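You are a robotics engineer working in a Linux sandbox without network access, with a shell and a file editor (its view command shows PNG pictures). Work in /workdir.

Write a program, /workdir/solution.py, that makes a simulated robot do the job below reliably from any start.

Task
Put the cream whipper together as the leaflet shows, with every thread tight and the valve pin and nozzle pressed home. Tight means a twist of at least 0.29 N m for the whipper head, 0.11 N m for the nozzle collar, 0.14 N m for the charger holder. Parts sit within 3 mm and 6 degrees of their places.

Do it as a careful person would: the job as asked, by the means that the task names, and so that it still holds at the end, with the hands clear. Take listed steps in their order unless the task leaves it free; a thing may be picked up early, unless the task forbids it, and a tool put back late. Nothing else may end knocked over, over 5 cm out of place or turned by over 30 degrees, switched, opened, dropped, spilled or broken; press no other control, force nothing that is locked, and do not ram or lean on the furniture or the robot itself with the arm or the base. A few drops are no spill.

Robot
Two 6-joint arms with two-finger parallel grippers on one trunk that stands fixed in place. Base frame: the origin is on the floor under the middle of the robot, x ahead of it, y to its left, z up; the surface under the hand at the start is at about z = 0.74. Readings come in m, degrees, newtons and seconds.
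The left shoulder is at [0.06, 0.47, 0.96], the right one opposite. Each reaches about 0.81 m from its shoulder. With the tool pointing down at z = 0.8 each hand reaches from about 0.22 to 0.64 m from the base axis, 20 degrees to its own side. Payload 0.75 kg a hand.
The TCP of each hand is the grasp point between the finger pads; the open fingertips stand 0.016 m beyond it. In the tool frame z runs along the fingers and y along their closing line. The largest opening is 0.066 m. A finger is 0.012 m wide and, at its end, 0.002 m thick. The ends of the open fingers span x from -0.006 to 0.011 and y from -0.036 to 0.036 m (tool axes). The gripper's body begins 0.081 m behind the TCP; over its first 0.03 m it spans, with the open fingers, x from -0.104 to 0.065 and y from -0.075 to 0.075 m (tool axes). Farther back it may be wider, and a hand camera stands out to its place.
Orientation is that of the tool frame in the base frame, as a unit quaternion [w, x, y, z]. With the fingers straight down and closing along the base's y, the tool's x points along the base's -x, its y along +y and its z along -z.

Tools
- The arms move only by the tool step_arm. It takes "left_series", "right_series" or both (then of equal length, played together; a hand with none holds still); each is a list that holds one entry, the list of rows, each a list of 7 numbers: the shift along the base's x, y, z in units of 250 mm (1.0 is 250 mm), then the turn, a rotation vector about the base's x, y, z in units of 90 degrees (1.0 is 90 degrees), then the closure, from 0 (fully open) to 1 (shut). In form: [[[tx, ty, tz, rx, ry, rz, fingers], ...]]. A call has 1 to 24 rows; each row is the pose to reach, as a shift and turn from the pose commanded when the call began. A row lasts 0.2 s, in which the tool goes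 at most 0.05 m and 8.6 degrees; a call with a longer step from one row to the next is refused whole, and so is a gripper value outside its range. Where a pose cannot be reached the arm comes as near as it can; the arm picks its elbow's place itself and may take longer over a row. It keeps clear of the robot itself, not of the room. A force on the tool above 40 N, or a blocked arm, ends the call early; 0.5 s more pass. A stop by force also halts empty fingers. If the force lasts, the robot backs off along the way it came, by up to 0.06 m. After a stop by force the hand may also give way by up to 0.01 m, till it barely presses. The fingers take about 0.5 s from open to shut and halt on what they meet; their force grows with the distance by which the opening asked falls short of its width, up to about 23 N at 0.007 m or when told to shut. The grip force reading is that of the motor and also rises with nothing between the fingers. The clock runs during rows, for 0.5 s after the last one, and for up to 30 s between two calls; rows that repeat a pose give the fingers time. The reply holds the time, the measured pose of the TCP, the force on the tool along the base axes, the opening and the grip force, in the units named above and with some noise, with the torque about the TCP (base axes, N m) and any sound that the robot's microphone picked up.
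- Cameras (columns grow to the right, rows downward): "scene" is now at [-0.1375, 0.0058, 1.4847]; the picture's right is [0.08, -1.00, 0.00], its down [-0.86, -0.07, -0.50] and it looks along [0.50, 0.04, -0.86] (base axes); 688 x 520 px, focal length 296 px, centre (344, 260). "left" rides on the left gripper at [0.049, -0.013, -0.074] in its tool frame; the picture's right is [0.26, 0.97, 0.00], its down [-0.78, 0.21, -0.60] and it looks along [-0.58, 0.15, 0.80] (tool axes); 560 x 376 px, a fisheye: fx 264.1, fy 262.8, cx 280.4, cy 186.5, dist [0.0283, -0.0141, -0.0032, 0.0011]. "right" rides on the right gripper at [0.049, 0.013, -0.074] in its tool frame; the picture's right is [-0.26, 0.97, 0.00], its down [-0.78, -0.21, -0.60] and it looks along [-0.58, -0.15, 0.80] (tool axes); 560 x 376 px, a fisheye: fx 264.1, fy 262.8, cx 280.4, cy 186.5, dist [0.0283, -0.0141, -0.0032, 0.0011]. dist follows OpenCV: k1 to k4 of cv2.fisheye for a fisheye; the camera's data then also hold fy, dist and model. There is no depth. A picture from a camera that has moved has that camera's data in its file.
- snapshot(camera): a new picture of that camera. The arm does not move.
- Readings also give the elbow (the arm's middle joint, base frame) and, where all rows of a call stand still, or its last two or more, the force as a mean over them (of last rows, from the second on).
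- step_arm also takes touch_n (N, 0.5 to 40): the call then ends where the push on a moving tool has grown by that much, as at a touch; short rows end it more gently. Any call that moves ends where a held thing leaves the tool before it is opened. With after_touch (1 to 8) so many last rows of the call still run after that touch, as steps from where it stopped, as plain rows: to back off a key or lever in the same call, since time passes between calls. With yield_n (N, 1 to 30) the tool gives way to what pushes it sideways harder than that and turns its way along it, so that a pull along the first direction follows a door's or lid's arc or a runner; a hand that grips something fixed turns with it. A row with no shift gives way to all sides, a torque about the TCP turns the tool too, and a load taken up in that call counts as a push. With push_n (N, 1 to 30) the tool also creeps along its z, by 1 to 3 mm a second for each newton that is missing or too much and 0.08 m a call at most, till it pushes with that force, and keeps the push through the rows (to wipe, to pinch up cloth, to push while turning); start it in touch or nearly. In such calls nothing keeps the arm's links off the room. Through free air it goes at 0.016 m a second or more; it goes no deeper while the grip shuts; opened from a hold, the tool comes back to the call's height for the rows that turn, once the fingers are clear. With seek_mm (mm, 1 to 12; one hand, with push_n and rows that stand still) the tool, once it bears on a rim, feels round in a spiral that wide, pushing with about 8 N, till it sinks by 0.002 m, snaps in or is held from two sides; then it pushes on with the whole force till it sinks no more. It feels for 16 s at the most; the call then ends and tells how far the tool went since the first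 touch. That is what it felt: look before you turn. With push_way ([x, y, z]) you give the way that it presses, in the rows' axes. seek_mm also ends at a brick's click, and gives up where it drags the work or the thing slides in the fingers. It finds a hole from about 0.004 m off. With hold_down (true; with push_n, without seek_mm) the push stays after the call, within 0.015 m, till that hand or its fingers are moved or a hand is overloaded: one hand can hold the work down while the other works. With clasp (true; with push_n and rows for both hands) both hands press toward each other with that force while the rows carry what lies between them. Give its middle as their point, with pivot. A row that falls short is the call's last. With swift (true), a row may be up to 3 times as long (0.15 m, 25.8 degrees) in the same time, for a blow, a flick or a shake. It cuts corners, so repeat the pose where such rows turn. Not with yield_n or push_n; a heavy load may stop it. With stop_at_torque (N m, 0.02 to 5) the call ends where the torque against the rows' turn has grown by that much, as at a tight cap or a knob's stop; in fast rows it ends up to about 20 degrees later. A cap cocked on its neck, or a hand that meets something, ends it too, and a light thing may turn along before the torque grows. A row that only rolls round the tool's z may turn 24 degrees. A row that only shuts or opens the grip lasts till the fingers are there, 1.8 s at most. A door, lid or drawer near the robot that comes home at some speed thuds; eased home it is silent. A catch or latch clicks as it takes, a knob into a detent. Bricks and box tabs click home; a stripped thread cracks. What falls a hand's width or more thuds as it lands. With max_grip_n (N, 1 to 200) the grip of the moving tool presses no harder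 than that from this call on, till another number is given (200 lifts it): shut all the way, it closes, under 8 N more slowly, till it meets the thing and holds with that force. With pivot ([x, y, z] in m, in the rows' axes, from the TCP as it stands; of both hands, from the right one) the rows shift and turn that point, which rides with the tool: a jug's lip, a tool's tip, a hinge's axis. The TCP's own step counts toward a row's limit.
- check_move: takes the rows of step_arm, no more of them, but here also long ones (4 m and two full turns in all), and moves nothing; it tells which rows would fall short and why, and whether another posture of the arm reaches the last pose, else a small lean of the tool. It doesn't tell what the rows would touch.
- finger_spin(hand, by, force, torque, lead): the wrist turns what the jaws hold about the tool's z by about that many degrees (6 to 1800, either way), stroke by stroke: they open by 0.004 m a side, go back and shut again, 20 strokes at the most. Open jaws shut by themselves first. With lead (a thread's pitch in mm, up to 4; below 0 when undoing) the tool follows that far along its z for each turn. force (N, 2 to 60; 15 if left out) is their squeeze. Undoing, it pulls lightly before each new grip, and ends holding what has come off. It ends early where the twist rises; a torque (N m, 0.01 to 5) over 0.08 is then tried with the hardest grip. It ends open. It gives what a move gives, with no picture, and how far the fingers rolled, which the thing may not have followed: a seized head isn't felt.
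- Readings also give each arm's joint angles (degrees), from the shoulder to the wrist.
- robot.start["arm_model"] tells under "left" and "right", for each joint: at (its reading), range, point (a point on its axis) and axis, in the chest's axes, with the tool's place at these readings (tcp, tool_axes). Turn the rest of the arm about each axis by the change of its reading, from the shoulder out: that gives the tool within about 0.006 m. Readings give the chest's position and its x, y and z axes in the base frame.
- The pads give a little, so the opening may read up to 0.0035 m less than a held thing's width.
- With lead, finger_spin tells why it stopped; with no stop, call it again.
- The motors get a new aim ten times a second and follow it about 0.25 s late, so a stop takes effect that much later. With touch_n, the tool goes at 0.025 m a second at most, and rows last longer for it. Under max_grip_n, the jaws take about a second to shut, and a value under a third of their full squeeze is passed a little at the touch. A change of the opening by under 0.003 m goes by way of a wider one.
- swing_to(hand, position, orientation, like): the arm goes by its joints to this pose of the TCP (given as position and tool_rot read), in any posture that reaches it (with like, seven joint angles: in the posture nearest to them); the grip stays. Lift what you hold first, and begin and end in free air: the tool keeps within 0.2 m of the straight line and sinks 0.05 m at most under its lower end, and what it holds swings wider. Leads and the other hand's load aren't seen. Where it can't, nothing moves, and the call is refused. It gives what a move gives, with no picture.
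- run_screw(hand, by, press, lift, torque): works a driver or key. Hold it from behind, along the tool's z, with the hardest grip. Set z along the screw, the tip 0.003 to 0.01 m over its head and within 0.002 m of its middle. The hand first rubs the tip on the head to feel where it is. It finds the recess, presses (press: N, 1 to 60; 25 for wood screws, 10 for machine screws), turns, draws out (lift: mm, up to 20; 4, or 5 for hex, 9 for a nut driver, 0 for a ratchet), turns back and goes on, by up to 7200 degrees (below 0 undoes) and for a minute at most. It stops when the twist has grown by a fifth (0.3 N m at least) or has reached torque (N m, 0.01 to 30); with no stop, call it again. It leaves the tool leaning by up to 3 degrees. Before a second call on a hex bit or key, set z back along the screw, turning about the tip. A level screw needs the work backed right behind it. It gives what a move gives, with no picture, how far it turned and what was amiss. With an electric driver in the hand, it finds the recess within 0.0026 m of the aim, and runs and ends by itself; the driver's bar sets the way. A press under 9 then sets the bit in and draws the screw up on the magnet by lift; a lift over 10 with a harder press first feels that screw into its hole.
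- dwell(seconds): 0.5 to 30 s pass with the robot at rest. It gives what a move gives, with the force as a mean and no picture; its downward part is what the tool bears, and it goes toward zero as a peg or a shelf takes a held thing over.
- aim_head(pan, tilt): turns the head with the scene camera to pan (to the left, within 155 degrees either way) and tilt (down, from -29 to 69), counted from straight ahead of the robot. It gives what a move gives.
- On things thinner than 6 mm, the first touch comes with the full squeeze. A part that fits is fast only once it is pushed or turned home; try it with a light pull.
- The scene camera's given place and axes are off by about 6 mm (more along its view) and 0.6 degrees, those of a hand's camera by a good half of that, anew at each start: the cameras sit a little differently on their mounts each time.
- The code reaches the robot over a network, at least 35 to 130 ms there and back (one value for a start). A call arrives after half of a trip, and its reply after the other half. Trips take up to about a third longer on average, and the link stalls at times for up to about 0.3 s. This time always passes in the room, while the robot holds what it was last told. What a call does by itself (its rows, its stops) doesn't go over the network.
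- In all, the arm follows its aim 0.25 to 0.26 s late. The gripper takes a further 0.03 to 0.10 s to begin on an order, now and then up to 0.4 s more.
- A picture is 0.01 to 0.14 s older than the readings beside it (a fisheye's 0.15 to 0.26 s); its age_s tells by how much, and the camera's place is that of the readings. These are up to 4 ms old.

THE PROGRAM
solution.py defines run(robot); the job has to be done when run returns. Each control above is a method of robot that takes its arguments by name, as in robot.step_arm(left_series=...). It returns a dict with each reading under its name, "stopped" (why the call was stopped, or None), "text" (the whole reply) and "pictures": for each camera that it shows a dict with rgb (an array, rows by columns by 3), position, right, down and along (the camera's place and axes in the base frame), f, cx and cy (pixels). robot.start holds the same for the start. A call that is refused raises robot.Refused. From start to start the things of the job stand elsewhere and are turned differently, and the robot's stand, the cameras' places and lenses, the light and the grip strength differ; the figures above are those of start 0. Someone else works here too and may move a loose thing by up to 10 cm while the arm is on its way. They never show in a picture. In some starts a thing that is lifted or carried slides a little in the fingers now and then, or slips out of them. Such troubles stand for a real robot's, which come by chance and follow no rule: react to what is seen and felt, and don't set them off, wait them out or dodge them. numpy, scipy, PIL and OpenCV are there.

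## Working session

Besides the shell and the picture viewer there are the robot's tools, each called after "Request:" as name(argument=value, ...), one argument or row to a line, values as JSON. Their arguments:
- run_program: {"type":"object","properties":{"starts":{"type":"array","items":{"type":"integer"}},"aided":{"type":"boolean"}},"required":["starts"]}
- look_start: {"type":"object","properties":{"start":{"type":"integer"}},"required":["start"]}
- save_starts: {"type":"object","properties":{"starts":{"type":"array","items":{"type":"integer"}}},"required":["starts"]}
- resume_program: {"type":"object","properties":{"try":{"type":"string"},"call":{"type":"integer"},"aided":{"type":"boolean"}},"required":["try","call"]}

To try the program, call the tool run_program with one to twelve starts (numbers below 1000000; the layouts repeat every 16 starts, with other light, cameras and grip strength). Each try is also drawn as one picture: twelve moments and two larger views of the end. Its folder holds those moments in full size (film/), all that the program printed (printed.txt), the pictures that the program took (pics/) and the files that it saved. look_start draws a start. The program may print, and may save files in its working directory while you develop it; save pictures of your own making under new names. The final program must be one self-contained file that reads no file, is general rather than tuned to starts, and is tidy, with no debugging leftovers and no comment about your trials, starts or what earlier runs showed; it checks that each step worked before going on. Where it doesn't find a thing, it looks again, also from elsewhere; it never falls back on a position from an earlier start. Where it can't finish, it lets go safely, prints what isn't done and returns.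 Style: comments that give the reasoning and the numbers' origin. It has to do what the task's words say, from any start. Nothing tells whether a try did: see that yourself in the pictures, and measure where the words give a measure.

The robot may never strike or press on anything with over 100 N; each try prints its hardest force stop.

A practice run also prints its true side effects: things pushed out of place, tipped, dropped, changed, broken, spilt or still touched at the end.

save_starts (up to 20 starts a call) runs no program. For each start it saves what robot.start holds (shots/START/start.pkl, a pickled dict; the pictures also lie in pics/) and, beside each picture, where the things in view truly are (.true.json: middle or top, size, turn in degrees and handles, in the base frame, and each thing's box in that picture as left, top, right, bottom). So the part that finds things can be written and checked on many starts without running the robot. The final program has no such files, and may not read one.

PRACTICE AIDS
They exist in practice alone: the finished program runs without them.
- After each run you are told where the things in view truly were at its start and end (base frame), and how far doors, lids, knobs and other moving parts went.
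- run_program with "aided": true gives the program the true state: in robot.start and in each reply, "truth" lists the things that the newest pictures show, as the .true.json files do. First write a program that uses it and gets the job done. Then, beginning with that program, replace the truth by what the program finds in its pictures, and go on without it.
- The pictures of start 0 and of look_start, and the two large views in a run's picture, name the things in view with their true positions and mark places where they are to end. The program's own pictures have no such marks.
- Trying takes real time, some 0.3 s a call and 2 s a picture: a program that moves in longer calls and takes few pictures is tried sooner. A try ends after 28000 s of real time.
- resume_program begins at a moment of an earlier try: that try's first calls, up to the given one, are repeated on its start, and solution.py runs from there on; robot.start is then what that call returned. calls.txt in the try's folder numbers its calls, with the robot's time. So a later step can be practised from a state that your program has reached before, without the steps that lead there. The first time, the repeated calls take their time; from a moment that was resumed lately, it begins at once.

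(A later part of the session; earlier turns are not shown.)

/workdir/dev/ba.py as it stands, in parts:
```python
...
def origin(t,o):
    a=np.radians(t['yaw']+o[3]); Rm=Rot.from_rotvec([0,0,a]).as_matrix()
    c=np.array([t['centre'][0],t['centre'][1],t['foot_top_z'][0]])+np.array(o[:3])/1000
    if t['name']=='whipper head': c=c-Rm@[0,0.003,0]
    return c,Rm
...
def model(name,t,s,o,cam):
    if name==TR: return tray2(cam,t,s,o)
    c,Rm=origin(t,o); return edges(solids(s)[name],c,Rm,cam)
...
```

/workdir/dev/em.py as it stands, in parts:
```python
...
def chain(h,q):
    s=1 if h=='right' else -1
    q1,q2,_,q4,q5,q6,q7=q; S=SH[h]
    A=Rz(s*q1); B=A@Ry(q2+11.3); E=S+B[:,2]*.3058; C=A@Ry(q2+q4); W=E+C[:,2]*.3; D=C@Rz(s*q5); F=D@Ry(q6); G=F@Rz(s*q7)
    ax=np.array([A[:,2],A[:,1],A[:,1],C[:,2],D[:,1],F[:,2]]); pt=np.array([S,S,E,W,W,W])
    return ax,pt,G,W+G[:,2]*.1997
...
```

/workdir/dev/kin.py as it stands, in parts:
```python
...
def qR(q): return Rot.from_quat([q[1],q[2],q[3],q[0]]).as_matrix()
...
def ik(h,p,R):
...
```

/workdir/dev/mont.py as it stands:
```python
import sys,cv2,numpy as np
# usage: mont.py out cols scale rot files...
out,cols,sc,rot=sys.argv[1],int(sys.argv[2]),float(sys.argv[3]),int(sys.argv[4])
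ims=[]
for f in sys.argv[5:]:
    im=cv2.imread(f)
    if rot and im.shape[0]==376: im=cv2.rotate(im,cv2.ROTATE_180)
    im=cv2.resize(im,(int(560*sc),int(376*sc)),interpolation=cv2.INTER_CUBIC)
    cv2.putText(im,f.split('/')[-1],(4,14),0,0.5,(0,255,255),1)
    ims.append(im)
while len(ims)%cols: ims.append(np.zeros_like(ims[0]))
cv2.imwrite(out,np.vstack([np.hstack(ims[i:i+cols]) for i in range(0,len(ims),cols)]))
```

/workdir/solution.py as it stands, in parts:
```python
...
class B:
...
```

```bash
cd /workdir; python3 - <<'E'
import sys; sys.path.insert(0,'dev')
from kin import *
np.set_printoptions(precision=2,suppress=True,linewidth=200)
o=pickle.load(open('runs/005_start1/mo.pkl','rb'))
for k,cp,cR,st in o[:28]+o[45:67]+o[-12:]:
    q=np.delete(st['right_joint angles'],2); c=ik('right',cp,cR); qm=ik('right',st['right_position'],qR(st['right_tool_rot']))
    print(k,st['time_s'],((cp-[.4,-.2,.96])*1000).round(0),((st['right_position']-cp)*1000).round(1),(qm-c).round(2),st['right_ft_force'],st['right_moment'])
L=pickle.load(open('runs/005_start1/log.pkl','rb'))
print([e['st']['left_joint angles'] for e in L if e['name']=='snap'][:6])
E
ls runs/005_start1/pics | grep png; P=runs/005_start1/pics;  python3 dev/mont.py pics/a.png 3 1.1 0 $(ls $P/*.png | tail -n +4 | sed -n '1,3p;6,7p;11,14p')
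```

```text
go 1.6 [0. 0. 0.] [-0.8 -1.3  6. ] [-0.27 -0.63 -0.24  0.45  0.73 -0.14] [0.6, 0.8, 2.2] [-0.16, 0.1, 0.0]
dw 2.8 [0. 0. 0.] [-0.8 -1.1  4.2] [-0.25 -0.53 -0.04  0.45  0.43 -0.48] [0.1, 0.9, 2.3] [-0.12, 0.07, -0.06]
dw 3.9 [0. 0. 0.] [-0.9 -1.2  4. ] [-0.25 -0.55  0.03  0.45  0.38 -0.49] [1.5, 0.9, 1.9] [-0.11, 0.08, -0.01]
dw 5.5 [0. 0. 0.] [-1.  -1.3  3.7] [-0.27 -0.49 -0.    0.48  0.45 -0.37] [0.7, 0.6, 2.7] [-0.1, 0.07, 0.0]
dw 8.1 [0. 0. 0.] [-1.  -1.5  3.1] [-0.29 -0.48  0.11  0.48  0.34 -0.39] [0.6, -0.3, 1.6] [-0.12, 0.07, 0.0]
dw 12.6 [0. 0. 0.] [-1.1 -1.6  2.6] [-0.31 -0.42  0.11  0.52  0.38 -0.42] [-1.5, -0.6, -0.1] [-0.04, -0.03, -0.02]
dw 21.2 [0. 0. 0.] [-1.3 -1.7  2. ] [-0.27 -0.34  0.11  0.45  0.45 -0.36] [-0.6, -0.3, 0.6] [-0.06, -0.01, 0.02]
go 22.0 [-20.   0.   0.] [ 0.2 -0.7 -4.8] [-0.35  0.92 -0.38  0.55  0.61 -0.73] [6.0, 5.3, 0.2] [-0.17, 0.12, 0.02]
go 22.8 [-6.  0.  0.] [-3.4 -1.5 -0.3] [-0.11 -0.61  0.96  0.52 -0.28 -0.22] [-5.0, -3.4, -0.7] [0.07, -0.13, -0.03]
go 23.6 [-4.  0.  0.] [-4.3 -0.9 -0.7] [ 0.03 -0.65  1.1   0.52 -0.38 -0.23] [-6.0, -3.8, -0.9] [0.08, -0.19, -0.02]
go 24.4 [-2.  0.  0.] [-3.4 -0.9 -0.7] [-0.05 -0.52  0.91  0.52 -0.32 -0.31] [-4.7, -4.0, -1.1] [0.11, -0.16, 0.02]
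go 25.2 [0. 0. 0.] [-2.7 -1.1 -0.3] [-0.13 -0.46  0.75  0.52 -0.21 -0.38] [-5.4, -4.4, -0.7] [0.1, -0.17, -0.04]
go 26.0 [2. 0. 0.] [-3.3 -1.9  0.4] [-0.13 -0.58  0.79  0.45  0.01 -0.36] [-5.7, -4.0, -1.4] [0.11, -0.18, -0.01]
go 26.8 [4. 0. 0.] [-4.1 -1.1 -0.2] [ 0.02 -0.58  0.91  0.45 -0.11 -0.22] [-5.1, -4.1, -1.4] [0.13, -0.14, -0.02]
go 27.6 [6. 0. 0.] [-3.4 -1.7  0.1] [-0.1  -0.56  0.82  0.44 -0.04 -0.19] [-5.9, -4.0, -1.3] [0.08, -0.16, -0.02]
go 28.4 [4. 0. 0.] [-1.4 -1.7 -0.4] [-0.28 -0.17  0.34  0.48  0.17 -0.37] [-1.3, -0.6, -0.9] [0.02, -0.03, -0.02]
go 29.2 [2. 0. 0.] [ 0.6 -1.7 -0.4] [-0.44  0.13 -0.11  0.48  0.31 -0.54] [-0.1, 0.1, 0.8] [-0.02, -0.02, 0.02]
go 30.0 [0. 0. 0.] [ 0.1 -2.1 -2.7] [-0.49  0.33  0.05  0.59  0.28 -0.76] [4.3, 4.2, 0.9] [-0.12, 0.15, 0.02]
go 30.8 [-2.  0.  0.] [ 0.3 -2.4 -4.7] [-0.54  0.65 -0.04  0.59  0.41 -0.81] [4.8, 3.9, 0.5] [-0.12, 0.11, 0.01]
go 31.6 [-4.  0.  0.] [ 0.3 -2.1 -6.5] [-0.49  0.94 -0.1   0.55  0.44 -0.76] [7.5, 4.7, 0.2] [-0.13, 0.11, 0.01]
go 32.4 [-6.  0.  0.] [ 0.3 -2.3 -6.3] [-0.52  0.9  -0.09  0.56  0.45 -0.79] [7.3, 4.8, 1.1] [-0.16, 0.15, 0.01]
go 33.2 [-8.  0.  0.] [ 0.2 -1.7 -6.6] [-0.45  0.97 -0.12  0.56  0.42 -0.72] [6.9, 5.0, 0.3] [-0.15, 0.12, 0.01]
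go 34.0 [-10.   0.   0.] [ 0.7 -1.8 -6.2] [-0.51  1.01 -0.26  0.57  0.51 -0.78] [5.8, 4.4, 0.8] [-0.19, 0.16, 0.0]
go 34.8 [-12.   0.   0.] [ 0.2 -1.3 -5.2] [-0.4   0.88 -0.25  0.53  0.53 -0.66] [6.5, 6.0, 1.0] [-0.17, 0.14, 0.01]
dw 35.9 [-12.   0.   0.] [ 0.1 -1.3 -5.2] [-0.39  0.86 -0.23  0.53  0.52 -0.66] [6.9, 5.2, -0.7] [-0.09, 0.12, 0.02]
dw 37.5 [-12.   0.   0.] [-0.1 -1.3 -5.1] [-0.37  0.83 -0.2   0.54  0.53 -0.64] [5.4, 4.5, -1.0] [-0.11, 0.17, 0.04]
dw 40.1 [-12.   0.   0.] [-0.3 -1.4 -4.9] [-0.37  0.78 -0.17  0.54  0.54 -0.63] [5.0, 3.5, -0.7] [-0.08, 0.08, -0.02]
dw 44.7 [-12.   0.   0.] [-0.4 -1.4 -4.7] [-0.39  0.66 -0.03  0.61  0.38 -0.68] [3.8, 3.7, 0.0] [-0.06, 0.1, 0.02]
dw 59.4 [  0. -12.   0.] [-1.6  0.1 -6.2] [-0.15  0.89 -0.07  0.64  0.44 -0.44] [6.0, 5.1, 0.2] [-0.15, 0.14, -0.04]
dw 61.0 [  0. -12.   0.] [-1.7  0.  -6.1] [-0.15  0.85 -0.05  0.64  0.44 -0.45] [5.8, 5.0, 0.2] [-0.1, 0.13, -0.04]
dw 63.5 [  0. -12.   0.] [-1.7 -0.1 -6. ] [-0.15  0.77  0.06  0.61  0.31 -0.29] [5.8, 4.4, 0.0] [-0.11, 0.11, -0.04]
dw 68.1 [  0. -12.   0.] [-1.9 -0.5 -5.5] [-0.18  0.67  0.11  0.61  0.36 -0.31] [4.8, 3.3, -0.4] [-0.09, 0.07, -0.03]
go 68.9 [  0.   0. -20.] [-1.  -1.   4.4] [-0.27 -0.61  0.05  0.57  0.39 -0.68] [0.4, 0.0, 1.7] [-0.15, 0.12, 0.03]
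go 69.7 [ 0.  0. -6.] [-2.4 -1.8 -5.3] [-0.27  0.21  0.75  0.63 -0.19 -0.68] [-2.4, -1.3, -3.0] [0.12, -0.15, 0.02]
go 70.5 [ 0.  0. -4.] [-2.5 -1.9 -5.8] [-0.26  0.36  0.61  0.59  0.05 -0.65] [-0.9, -0.6, -3.6] [0.11, -0.17, -0.04]
go 71.3 [ 0.  0. -2.] [-2.7 -2.1 -7. ] [-0.26  0.37  0.84  0.59 -0.19 -0.65] [-1.5, -1.0, -3.4] [0.1, -0.15, -0.01]
go 72.1 [0. 0. 0.] [-2.8 -2.1 -8.1] [-0.27  0.47  0.91  0.63 -0.25 -0.67] [-1.0, -0.4, -4.0] [0.14, -0.13, -0.01]
go 72.9 [0. 0. 2.] [-2.6 -2.  -8.2] [-0.24  0.6   0.73  0.55 -0.06 -0.51] [0.0, -0.6, -3.1] [0.15, -0.15, 0.01]
go 73.7 [0. 0. 4.] [-2.5 -2.  -8.3] [-0.27  0.68  0.63  0.59  0.07 -0.54] [0.1, 0.1, -3.0] [0.15, -0.16, -0.01]
go 74.5 [0. 0. 6.] [-2.6 -2.1 -9.1] [-0.27  0.69  0.78  0.59 -0.08 -0.54] [0.1, -0.8, -3.4] [0.12, -0.16, 0.01]
go 75.3 [0. 0. 4.] [-2.5 -2.  -6.9] [-0.27  0.62  0.45  0.59  0.32 -0.53] [1.8, 2.0, -1.4] [-0.08, 0.06, 0.03]
go 76.1 [0. 0. 2.] [-2.  -1.5 -4.8] [-0.27  0.49  0.22  0.63  0.42 -0.55] [3.9, 2.6, -0.6] [-0.12, 0.14, 0.02]
go 76.9 [0. 0. 0.] [-1.2 -0.9 -2.7] [-0.24  0.44 -0.12  0.55  0.59 -0.51] [2.1, 2.5, 0.7] [-0.13, 0.11, 0.0]
go 77.7 [ 0.  0. -2.] [-0.6 -0.5 -1.2] [-0.27  0.34 -0.26  0.59  0.58 -0.54] [4.0, 2.3, 1.7] [-0.1, 0.14, -0.01]
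go 78.5 [ 0.  0. -4.] [-0.8 -0.5 -1. ] [-0.24  0.23 -0.14  0.56  0.46 -0.5 ] [3.8, 2.7, 1.5] [-0.14, 0.17, 0.0]
go 79.3 [ 0.  0. -6.] [-0.7 -0.6 -0.1] [-0.29  0.09 -0.12  0.63  0.43 -0.58] [3.9, 2.1, 1.6] [-0.11, 0.13, 0.0]
go 80.1 [ 0.  0. -8.] [-1.1 -0.8 -0.1] [-0.26 -0.06  0.11  0.6   0.24 -0.55] [2.9, 1.6, 1.4] [-0.14, 0.15, -0.02]
go 80.9 [  0.   0. -10.] [-0.2 -0.2  1.8] [-0.3  -0.05 -0.28  0.67  0.48 -0.61] [1.3, 1.3, 3.1] [-0.12, 0.16, -0.01]
go 81.7 [  0.   0. -12.] [-0.5 -0.3  2.7] [-0.27 -0.22 -0.2   0.64  0.46 -0.57] [2.5, 0.9, 3.0] [-0.11, 0.16, 0.01]
dw 82.8 [  0.   0. -12.] [-0.6 -0.3  2.5] [-0.28 -0.15 -0.26  0.68  0.57 -0.59] [1.2, 0.8, 2.7] [-0.11, 0.14, 0.03]
go 111.2 [ 0. -9. -9.] [-0.1 -0.9 -6. ] [-0.35  0.98 -0.27  0.57  0.5  -0.2 ] [6.3, 4.8, 0.1] [-0.2, 0.12, -0.01]
go 112.0 [ 4. -3. -2.] [-1.4 -2.4  0. ] [-0.59 -0.47  0.7   1.01 -0.2  -0.85] [-5.8, -3.5, -0.4] [0.15, -0.12, 0.02]
go 112.8 [ 7. -5. -8.] [-2.2 -2.5  2.2] [-0.43 -0.58  0.43  0.78  0.35 -0.24] [-3.9, -2.6, 0.5] [-0.04, 0.22, -0.07]
go 113.7 [ -9.   1. -17.] [ 0.7 -2.2 -1.5] [-0.48  0.27 -0.1   0.42  0.37 -0.74] [3.9, 3.4, 1.6] [-0.19, 0.05, 0.03]
go 114.5 [-5.  2.  6.] [-2.3 -1.2 -5.7] [-0.03  0.43  0.5   0.21  0.06  0.02] [-1.6, -1.2, -3.0] [0.0, -0.12, 0.0]
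go 115.3 [-5. -1. -1.] [-0.3 -0.2 -5.9] [-0.38  1.12 -0.48  0.85  0.74 -0.52] [7.1, 5.5, -0.1] [-0.07, 0.18, -0.04]
go 116.2 [-13.   7.  -5.] [-0.8 -0.2 -2. ] [-0.26  0.11  0.23  0.68 -0.1  -0.75] [1.7, 1.2, -0.4] [0.17, -0.1, 0.03]
go 117.0 [0. 0. 0.] [-3.8 -3.3 -5.4] [-0.18  0.19  0.79  0.33  0.36 -0.39] [-2.0, -1.6, -2.3] [-0.1, 0.12, -0.02]
go 118.2 [0. 0. 0.] [-3.6 -1.  -2.7] [-0.15  0.17  0.29  0.75  0.59 -0.23] [-3.3, -2.5, -2.5] [0.03, -0.21, 0.0]
go 119.3 [0. 0. 0.] [-2.6 -1.6 -1.8] [-0.41  0.21  0.05  1.02  0.8  -0.42] [-2.4, -2.2, -1.6] [0.15, -0.09, -0.06]
go 120.5 [0. 0. 0.] [-2.2 -1.9 -1.7] [-0.45  0.13  0.15  0.96  0.63 -1.18] [-0.3, -0.3, -0.7] [-0.04, 0.17, 0.0]
go 121.8 [0. 0. 0.] [-0.9 -1.7 -1.8] [-0.42  0.16  0.12  0.7   0.34 -0.72] [-1.7, -0.6, -0.4] [0.01, -0.07, -0.02]
[[66.8, 34.3, 0.0, 112.1, -175.1, 43.1, 175.2], [66.8, 34.3, 0.0, 112.1, -175.1, 43.1, 175.2], [66.9, 43.0, 0.0, 100.7, -175.1, 40.7, 175.1], [66.3, 45.5, 0.0, 96.5, -175.3, 38.9, 175.1], [66.4, 46.3, 0.0, 94.8, -174.7, 38.4, 175.0], [66.5, 46.8, 0.0, 93.3, -175.2, 37.2, 175.1]]
000_left.png
000_right.png
000_scene.png
134_left.png
135_scene.png
140_left.png
146_left.png
151_left.png
157_left.png
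160_left.png
163_scene.png
164_left.png
167_scene.png
170_scene.png
171_left.png
172_right.png
179_scene.png
180_left.png
```

View /workdir/pics/a.png

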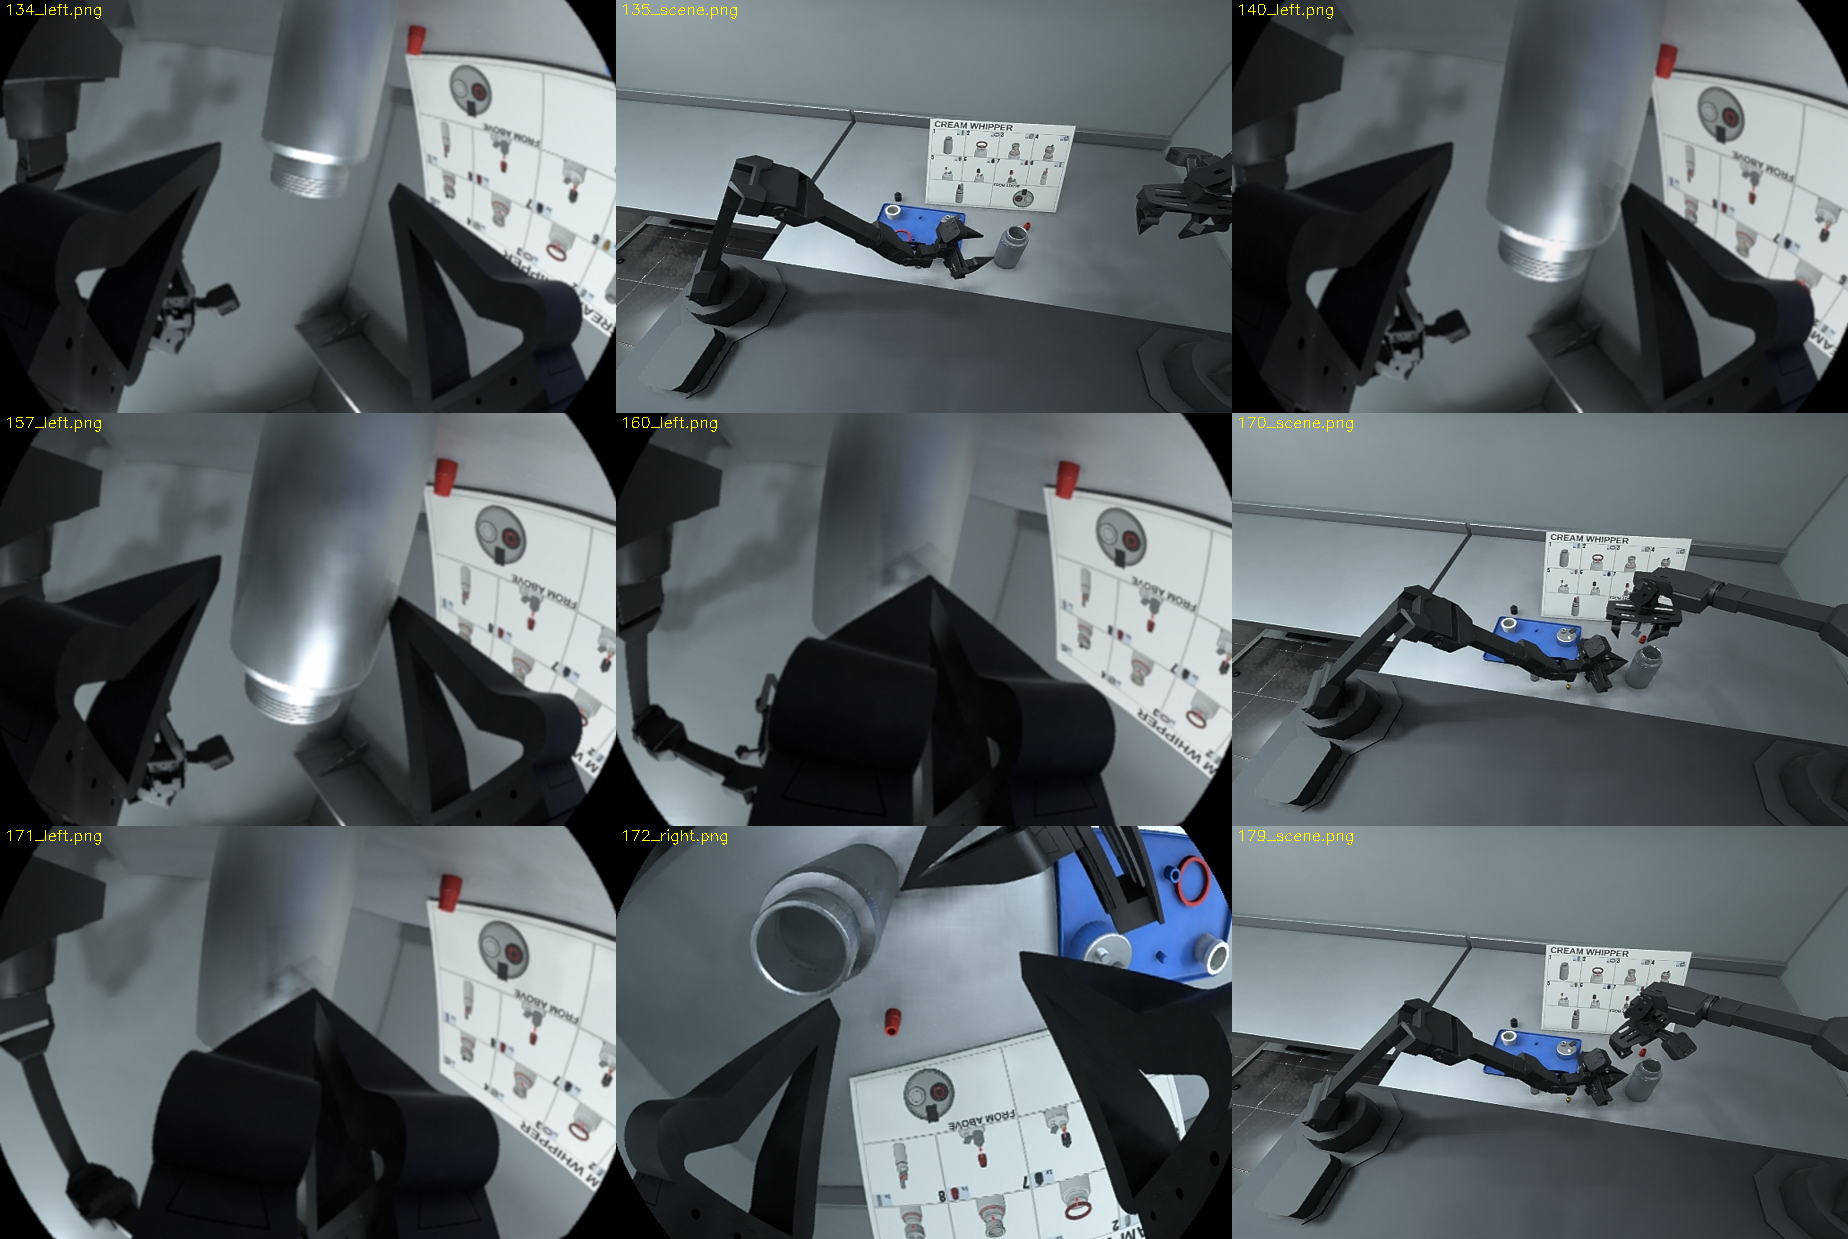

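```bash
cd /workdir
mkdir -p dev/src; cat > dev/src/10_kin.py <<'E'
import numpy as np
import cv2
from scipy.spatial.transform import Rotation

MM = 0.001
DEG = np.pi / 180
UP = np.array([0.0, 0.0, 1.0])
DOWN = np.diag([-1.0, 1.0, -1.0])  # fingers straight down, closing along the base's y
HANDS = ("left", "right")


class Trouble(Exception):
    """A step did not work out; whoever catches this looks again and retries, or gives up."""


# ---------------------------------------------------------------------------------------------
# Geometry. A pose is a 4 x 4 matrix; a twist is (rotation vector, shift) about a pose's origin.
# ---------------------------------------------------------------------------------------------

def rot_y(a):
    return np.array([[np.cos(a), 0, np.sin(a)], [0, 1, 0], [-np.sin(a), 0, np.cos(a)]])


def rot_z(a):
    return np.array([[np.cos(a), -np.sin(a), 0], [np.sin(a), np.cos(a), 0], [0, 0, 1]])


def rot_exp(v):
    return cv2.Rodrigues(np.asarray(v, float))[0]


def rot_log(R):
    return Rotation.from_matrix(R).as_rotvec()


def skew(v):
    return np.array([[0, -v[2], v[1]], [v[2], 0, -v[0]], [-v[1], v[0], 0]])


def unit(v):
    return v / (np.linalg.norm(v, axis=-1, keepdims=True) + 1e-12)


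def wrap(a):
    return (a + np.pi) % (2 * np.pi) - np.pi


def pose(p=(0, 0, 0), R=np.eye(3)):
    T = np.eye(4)
    T[:3, :3], T[:3, 3] = R, p
    return T


def inverse(T):
    return pose(-T[:3, :3].T @ T[:3, 3], T[:3, :3].T)


def carry(T, points):
    return np.asarray(points) @ T[:3, :3].T + T[:3, 3]


def shifted(T, d):
    return pose(T[:3, 3] + d, T[:3, :3])


def twisted(T, twist):
    return pose(T[:3, 3] + twist[3:], rot_exp(twist[:3]) @ T[:3, :3])


def twist_between(A, B):
    return np.r_[rot_log(B[:3, :3] @ A[:3, :3].T), B[:3, 3] - A[:3, 3]]


def turn_onto(a, b):
    """The smallest rotation that takes direction a to direction b."""
    axis = np.cross(a, b)
    return rot_exp(unit(axis) * np.arctan2(np.linalg.norm(axis), a @ b))


def yaw_of(T):
    return np.arctan2(T[1, 0], T[0, 0])


class Chain:
    """One arm's kinematics: base yaw, shoulder, elbow and a roll-pitch-roll wrist."""

    def __init__(self, model, chest):
        real = [0, 1, 3, 4, 5, 6]  # the model's third joint is a dummy
        at = np.array(model["at"])[real] * DEG
        point = np.array(model["point"]) + chest
        self.limits = np.array(model["range"])[real] * DEG
        self.sign = np.sign(model["axis"][0][2])  # the two arms count mirrored
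        self.shoulder = point[1]
        upper = point[3] - point[1]
        self.upper = np.linalg.norm(upper)
        self.fore = np.linalg.norm(point[5] - point[3])
        self.hand = np.linalg.norm(np.array(model["tcp"]) + chest - point[5])
        # The elbow sits off the upper arm's line by a fixed angle.
        self.bend = np.arctan2(upper[:2] @ unit(point[5, :2] - point[1, :2]), upper[2]) - at[1]

    def frames(self, q):
        """The joints' axes, a point on each of them, and the tool's pose."""
        base = rot_z(self.sign * q[0])
        elbow = self.shoulder + (base @ rot_y(q[1] + self.bend))[:, 2] * self.upper
        fore = base @ rot_y(q[1] + q[2])
        wrist = elbow + fore[:, 2] * self.fore
        rolled = fore @ rot_z(self.sign * q[3])
        tool = rolled @ rot_y(q[4]) @ rot_z(self.sign * q[5])
        axes = np.array([self.sign * UP, base[:, 1], base[:, 1], self.sign * fore[:, 2],
                         rolled[:, 1], self.sign * tool[:, 2]])
        points = np.array([self.shoulder, self.shoulder, elbow, wrist, wrist, wrist])
        return axes, points, pose(wrist + tool[:, 2] * self.hand, tool)

    def forward(self, q):
        return self.frames(q)[2]

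    def jacobian(self, q):
        axes, points, T = self.frames(q)
        return np.vstack([axes.T, np.cross(axes, T[:3, 3] - points).T])

    def solve(self, T):
        """Joint angles for a tool pose (elbow up, forearm rolled least), or None if too far."""
        w = T[:3, 3] - self.hand * T[:3, 2] - self.shoulder
        c = (w @ w - self.upper ** 2 - self.fore ** 2) / (2 * self.upper * self.fore)
        if abs(c) > 1:
            return None
        elbow, heading = np.arccos(c), np.arctan2(w[1], w[0])
        lean = np.arctan2(np.hypot(w[0], w[1]), w[2]) - np.arctan2(
            self.fore * np.sin(elbow), self.upper + self.fore * np.cos(elbow))
        M = (rot_z(heading) @ rot_y(lean + elbow)).T @ T[:3, :3]
        side = 1.0 if M[0, 2] >= 0 else -1.0
        return np.array([self.sign * heading, lean - self.bend, elbow + self.bend,
                         self.sign * np.arctan2(side * M[1, 2], side * M[0, 2]),
                         side * np.arccos(np.clip(M[2, 2], -1, 1)),
                         self.sign * np.arctan2(side * M[2, 1], -side * M[2, 0])])

    def room(self, q):
        """The least angle to a joint's end; a nearly stretched elbow counts as an end."""
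        stretch = (q[2] - self.bend - 12 * DEG) / 2
        return min((q - self.limits[:, 0]).min(), (self.limits[:, 1] - q).min(), stretch)

    def blend(self, q, T):
        """Joint readings come in 0.1 degree and the pose in 0.1 mm: this uses the best of both."""
        weight = 1 / np.r_[[0.08 * DEG] * 3, [0.1 * MM] * 3]
        J = self.jacobian(q) * weight[:, None]
        miss = twist_between(self.forward(q), T) * weight
        return q + np.linalg.solve(J.T @ J + np.eye(6) / (0.1 * DEG) ** 2, J.T @ miss)


E
cat > dev/src/40_drive.py <<'E'
# ---------------------------------------------------------------------------------------------
# Driving the joints.
# ---------------------------------------------------------------------------------------------

# A joint stands still until its aim leads it by this much (friction over stiffness, measured
# with slow steps to and fro). At the fingers that is up to 6 mm, so every row carries the lead.
SLACK = np.array([0.27, 0.78, 0.62, 0.30, 0.35, 0.35]) * DEG
OPEN = 0.066


class Drive:
    """Moves one arm along paths of joint angles, as the motors read them."""

    def __init__(self, link, hand):
        self.link, self.hand = link, hand
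        start = link.robot.start
        self.chain = Chain(start["arm_model"][hand], np.array(start["chest position"]))
        self.closure = 0.0
        self.lead = np.zeros(6)  # commanded minus read angles
        self.q = None
        self.read(start)

    def read(self, reply):
        w, x, y, z = reply[self.hand + "_tool_rot"]
        T = pose(reply[self.hand + "_position"], Rotation.from_quat([x, y, z, w]).as_matrix())
        q = self.chain.blend(np.delete(reply[self.hand + "_joint angles"], 2) * DEG, T)
        if self.q is not None:
            self.lead -= q - self.q
        self.q = q
        self.width = reply[self.hand + "_gripper_width"]
        self.force = np.array(reply[self.hand + "_ft_force"])
        self.moment = np.array(reply[self.hand + "_moment"])

    def rows(self, aims, hold):
        now = self.chain.forward(self.q + self.lead)
        rows = []
        for aim in aims:
            twist = twist_between(now, self.chain.forward(aim))
            rows.append([*(twist[3:] / 0.25), *(twist[:3] / (90 * DEG)), self.closure])
        return rows + rows[-1:] * hold

    def play(self, rows, **options):
        rows = [[float(v) for v in row] for row in rows]
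        return self.link.call("step_arm", **{self.hand + "_series": [rows]}, **options)

    def follow(self, path, pace=0.04, hold=0, **options):
        """Runs along a dense joint path at `pace` m a row. Returns why it stopped, or None."""
        path = np.array(path)
        poses = [self.chain.forward(q) for q in path]
        steps = np.array([twist_between(a, b) for a, b in zip(poses, poses[1:])])
        # A row may go 50 mm and 8.6 degrees; the rest is kept for the change of lead.
        cost = np.maximum(np.linalg.norm(steps[:, 3:], axis=1) / min(pace, 0.034),
                          np.linalg.norm(steps[:, :3], axis=1) / (6 * DEG)) + 1e-9
        cost = np.r_[0, np.cumsum(cost)]
        marks = np.linspace(0, cost[-1], int(np.ceil(cost[-1])) + 1)
        knots = np.array([np.interp(marks, cost, path[:, j]) for j in range(6)]).T
        aims, lead, resting = [], self.lead.copy(), knots[0].copy()
        for q in knots[1:]:
            # Joints that have under 0.03 degree to go are left where friction holds them.
            going = abs(q - resting) > 0.03 * DEG
            lead = np.where(going, SLACK * np.sign(q - resting), np.clip(lead, -SLACK, SLACK))
            resting = np.where(going, q, resting)
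            aims.append(resting + lead)
        while aims:
            part, aims = aims[:22], aims[22:]
            before, rows = self.q, self.rows(part, 0 if aims else hold)
            held = self.lead
            self.lead = part[-1] - self.q
            try:
                reply = self.play(rows, **options)
            except self.link.robot.Refused as why:
                self.lead = held
                return str(why)
            stop = reply["stopped"] or ("out of reach" if "out of reach" in reply["text"] else None)
            if stop:
                self.lead = SLACK * np.clip((self.q - before) / SLACK, -1, 1)
                return stop
        return None


class Link:
    """The one door to the robot: every reply updates both arms' readings."""

    def __init__(self, robot):
        self.robot = robot
        self.drives = {hand: Drive(self, hand) for hand in HANDS}

    def call(self, tool, **arguments):
        reply = getattr(self.robot, tool)(**arguments)
        if "left_position" in reply:
            for drive in self.drives.values():
                drive.read(reply)
        return reply


E
cat > dev/hook.py <<'E'
# ---- practice hook (never in the final file)
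import pickle, atexit, time as _time
LOG=[]
_call0=Link.call
def _call(self,tool,**a):
    t0=_time.time()
    r=_call0(self,tool,**a)
    LOG.append(dict(tool=tool,a=a,r=r,q={h:d.q.copy() for h,d in self.drives.items()},w={h:d.width for h,d in self.drives.items()},lead={h:d.lead.copy() for h,d in self.drives.items()},dt=_time.time()-t0))
    return r
Link.call=_call
def dump(robot): pickle.dump(dict(start=robot.start,log=LOG),open('log.pkl','wb'))
def truth(robot):
    d={}
    for r in [robot.start]+[e['r'] for e in LOG]:
        for t in r.get('truth',[]) or []: d[t['name']]=t
    return d
E
cat > dev/p4.py <<'E'
def run(robot):
    L=Link(robot)
    def go(h,T):
        d=L.drives[h]; q=d.chain.solve(T)
        if q is None or d.chain.room(q)<0: print('unreach',h,T[:3,3]); return False
        s=d.follow(np.linspace(d.q,q,40),hold=2)
        print(h,s,np.round((d.q-q)/DEG,2),np.round(d.lead/SLACK,1)); return True
    def gaze(p,t,yaw):
        p=np.array(p); return pose(p,turn_onto(-UP,unit(np.array(t)-p))@rot_z(yaw*DEG)@DOWN)
    park={'left':pose([0.22,0.40,1.05],rot_z(-20*DEG)@DOWN),'right':pose([0.22,-0.40,1.05],rot_z(20*DEG)@DOWN)}
    for h in HANDS: go(h,park[h])
    r=L.call('aim_head',pan=0,tilt=55); print(list(r['pictures']))
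    L.call('snapshot',camera='scene')
    c=np.array(truth(robot)['cream whipper parts tray']['centre']); z=.74
    V={'left':[([0.30,0.30,1.0],c,-75),([c[0]-.1,c[1]+.02,1.02],c+[-.02,0,0],0),([0.36,0.08,1.0],c+[0,.08,0],50),([0.45,0.22,0.99],c+[.1,0,0],-20),([0.42,0.3,0.99],c+[-.05,.05,0],-150)],
       'right':[([0.30,-0.08,1.02],c,10),([0.42,-0.1,1.0],c+[0,-.03,0],95),([0.32,-0.14,1.02],[0.45,-0.08,z],0),([0.42,-0.25,1.02],[0.40,-0.12,z],150),([0.27,-0.2,1.02],[0.33,-0.15,z],-30)]}
    for h in HANDS:
        for k,v in enumerate(V[h]):
            if go(h,gaze(*v)): L.call('snapshot',camera=h)
            if k==1:
                d=L.drives[h]; d.closure=.6; d.play([[0]*6+[.6]]*3); L.call('snapshot',camera=h); d.closure=0.
        go(h,park[h])
    dump(robot)
E
cat dev/src/10_kin.py dev/src/40_drive.py dev/hook.py dev/p4.py > solution.py; python3 - <<'E'
exec(open('/workdir/dev/src/10_kin.py').read())
import pickle
for s in (0,3,7):
  st=pickle.load(open(f'/workdir/shots/{s}/start.pkl','rb'))
  for h in HANDS:
    c=Chain(st['arm_model'][h],np.array(st['chest position'])); q=np.delete(st[h+'_joint angles'],2)*DEG
    T=c.forward(q); print(c.shoulder,round(c.upper,4),round(c.fore,4),round(c.hand,4),round(c.bend/DEG,2),T[:3,3].round(4),st[h+'_position'],abs(c.solve(T)-q).max()<1e-9)
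    p=st['pictures'][h]; print('   ',((p['position']-T[:3,3])@T[:3,:3]).round(4),(p['along']@T[:3,:3]).round(3),p['f'],p['fy'],p['cx'],p['cy'],p['dist'])
E
```

```text
[0.0599 0.4701 0.9599] 0.3058 0.2999 0.1997 11.23 [0.3159 0.1568 1.0368] [0.3163, 0.1567, 1.0371] True
    [ 0.0493 -0.0134 -0.0737] [-0.576  0.155  0.802] 264.1 262.8 280.4 186.5 [ 0.0283 -0.0141 -0.0032  0.0011]
[ 0.0599 -0.4699  0.9599] 0.3059 0.3001 0.1997 11.22 [ 0.3203 -0.1472  1.0575] [0.3205, -0.1474, 1.0579] True
    [ 0.0484  0.0129 -0.0739] [-0.578 -0.151  0.802] 264.1 262.8 280.4 186.5 [ 0.0283 -0.0141 -0.0032  0.0011]
[0.0602 0.47   0.9601] 0.3059 0.3 0.1997 11.23 [0.3386 0.0959 1.0153] [0.3384, 0.0958, 1.0147] True
    [ 0.0477 -0.0128 -0.0731] [-0.576  0.155  0.802] 264.1 262.8 280.4 186.5 [ 0.0283 -0.0141 -0.0032  0.0011]
[ 0.0602 -0.47    0.9601] 0.3058 0.3 0.1998 11.23 [ 0.3584 -0.2131  1.0435] [0.3585, -0.2133, 1.0438] True
    [ 0.0484  0.0125 -0.0738] [-0.577 -0.152  0.802] 264.1 262.8 280.4 186.5 [ 0.0283 -0.0141 -0.0032  0.0011]
[0.0601 0.4701 0.96  ] 0.3058 0.3 0.1997 11.23 [0.3401 0.0953 1.0164] [0.3399, 0.095, 1.0159] True
    [ 0.0486 -0.014  -0.0732] [-0.577  0.154  0.802] 264.1 262.8 280.4 186.5 [ 0.0283 -0.0141 -0.0032  0.0011]
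[ 0.0601 -0.4699  0.96  ] 0.3058 0.3 0.1997 11.23 [ 0.297  -0.1925  1.1237] [0.2968, -0.1922, 1.1234] True
    [ 0.049   0.0129 -0.0732] [-0.577 -0.154  0.802] 264.1 262.8 280.4 186.5 [ 0.0283 -0.0141 -0.0032  0.0011]
```

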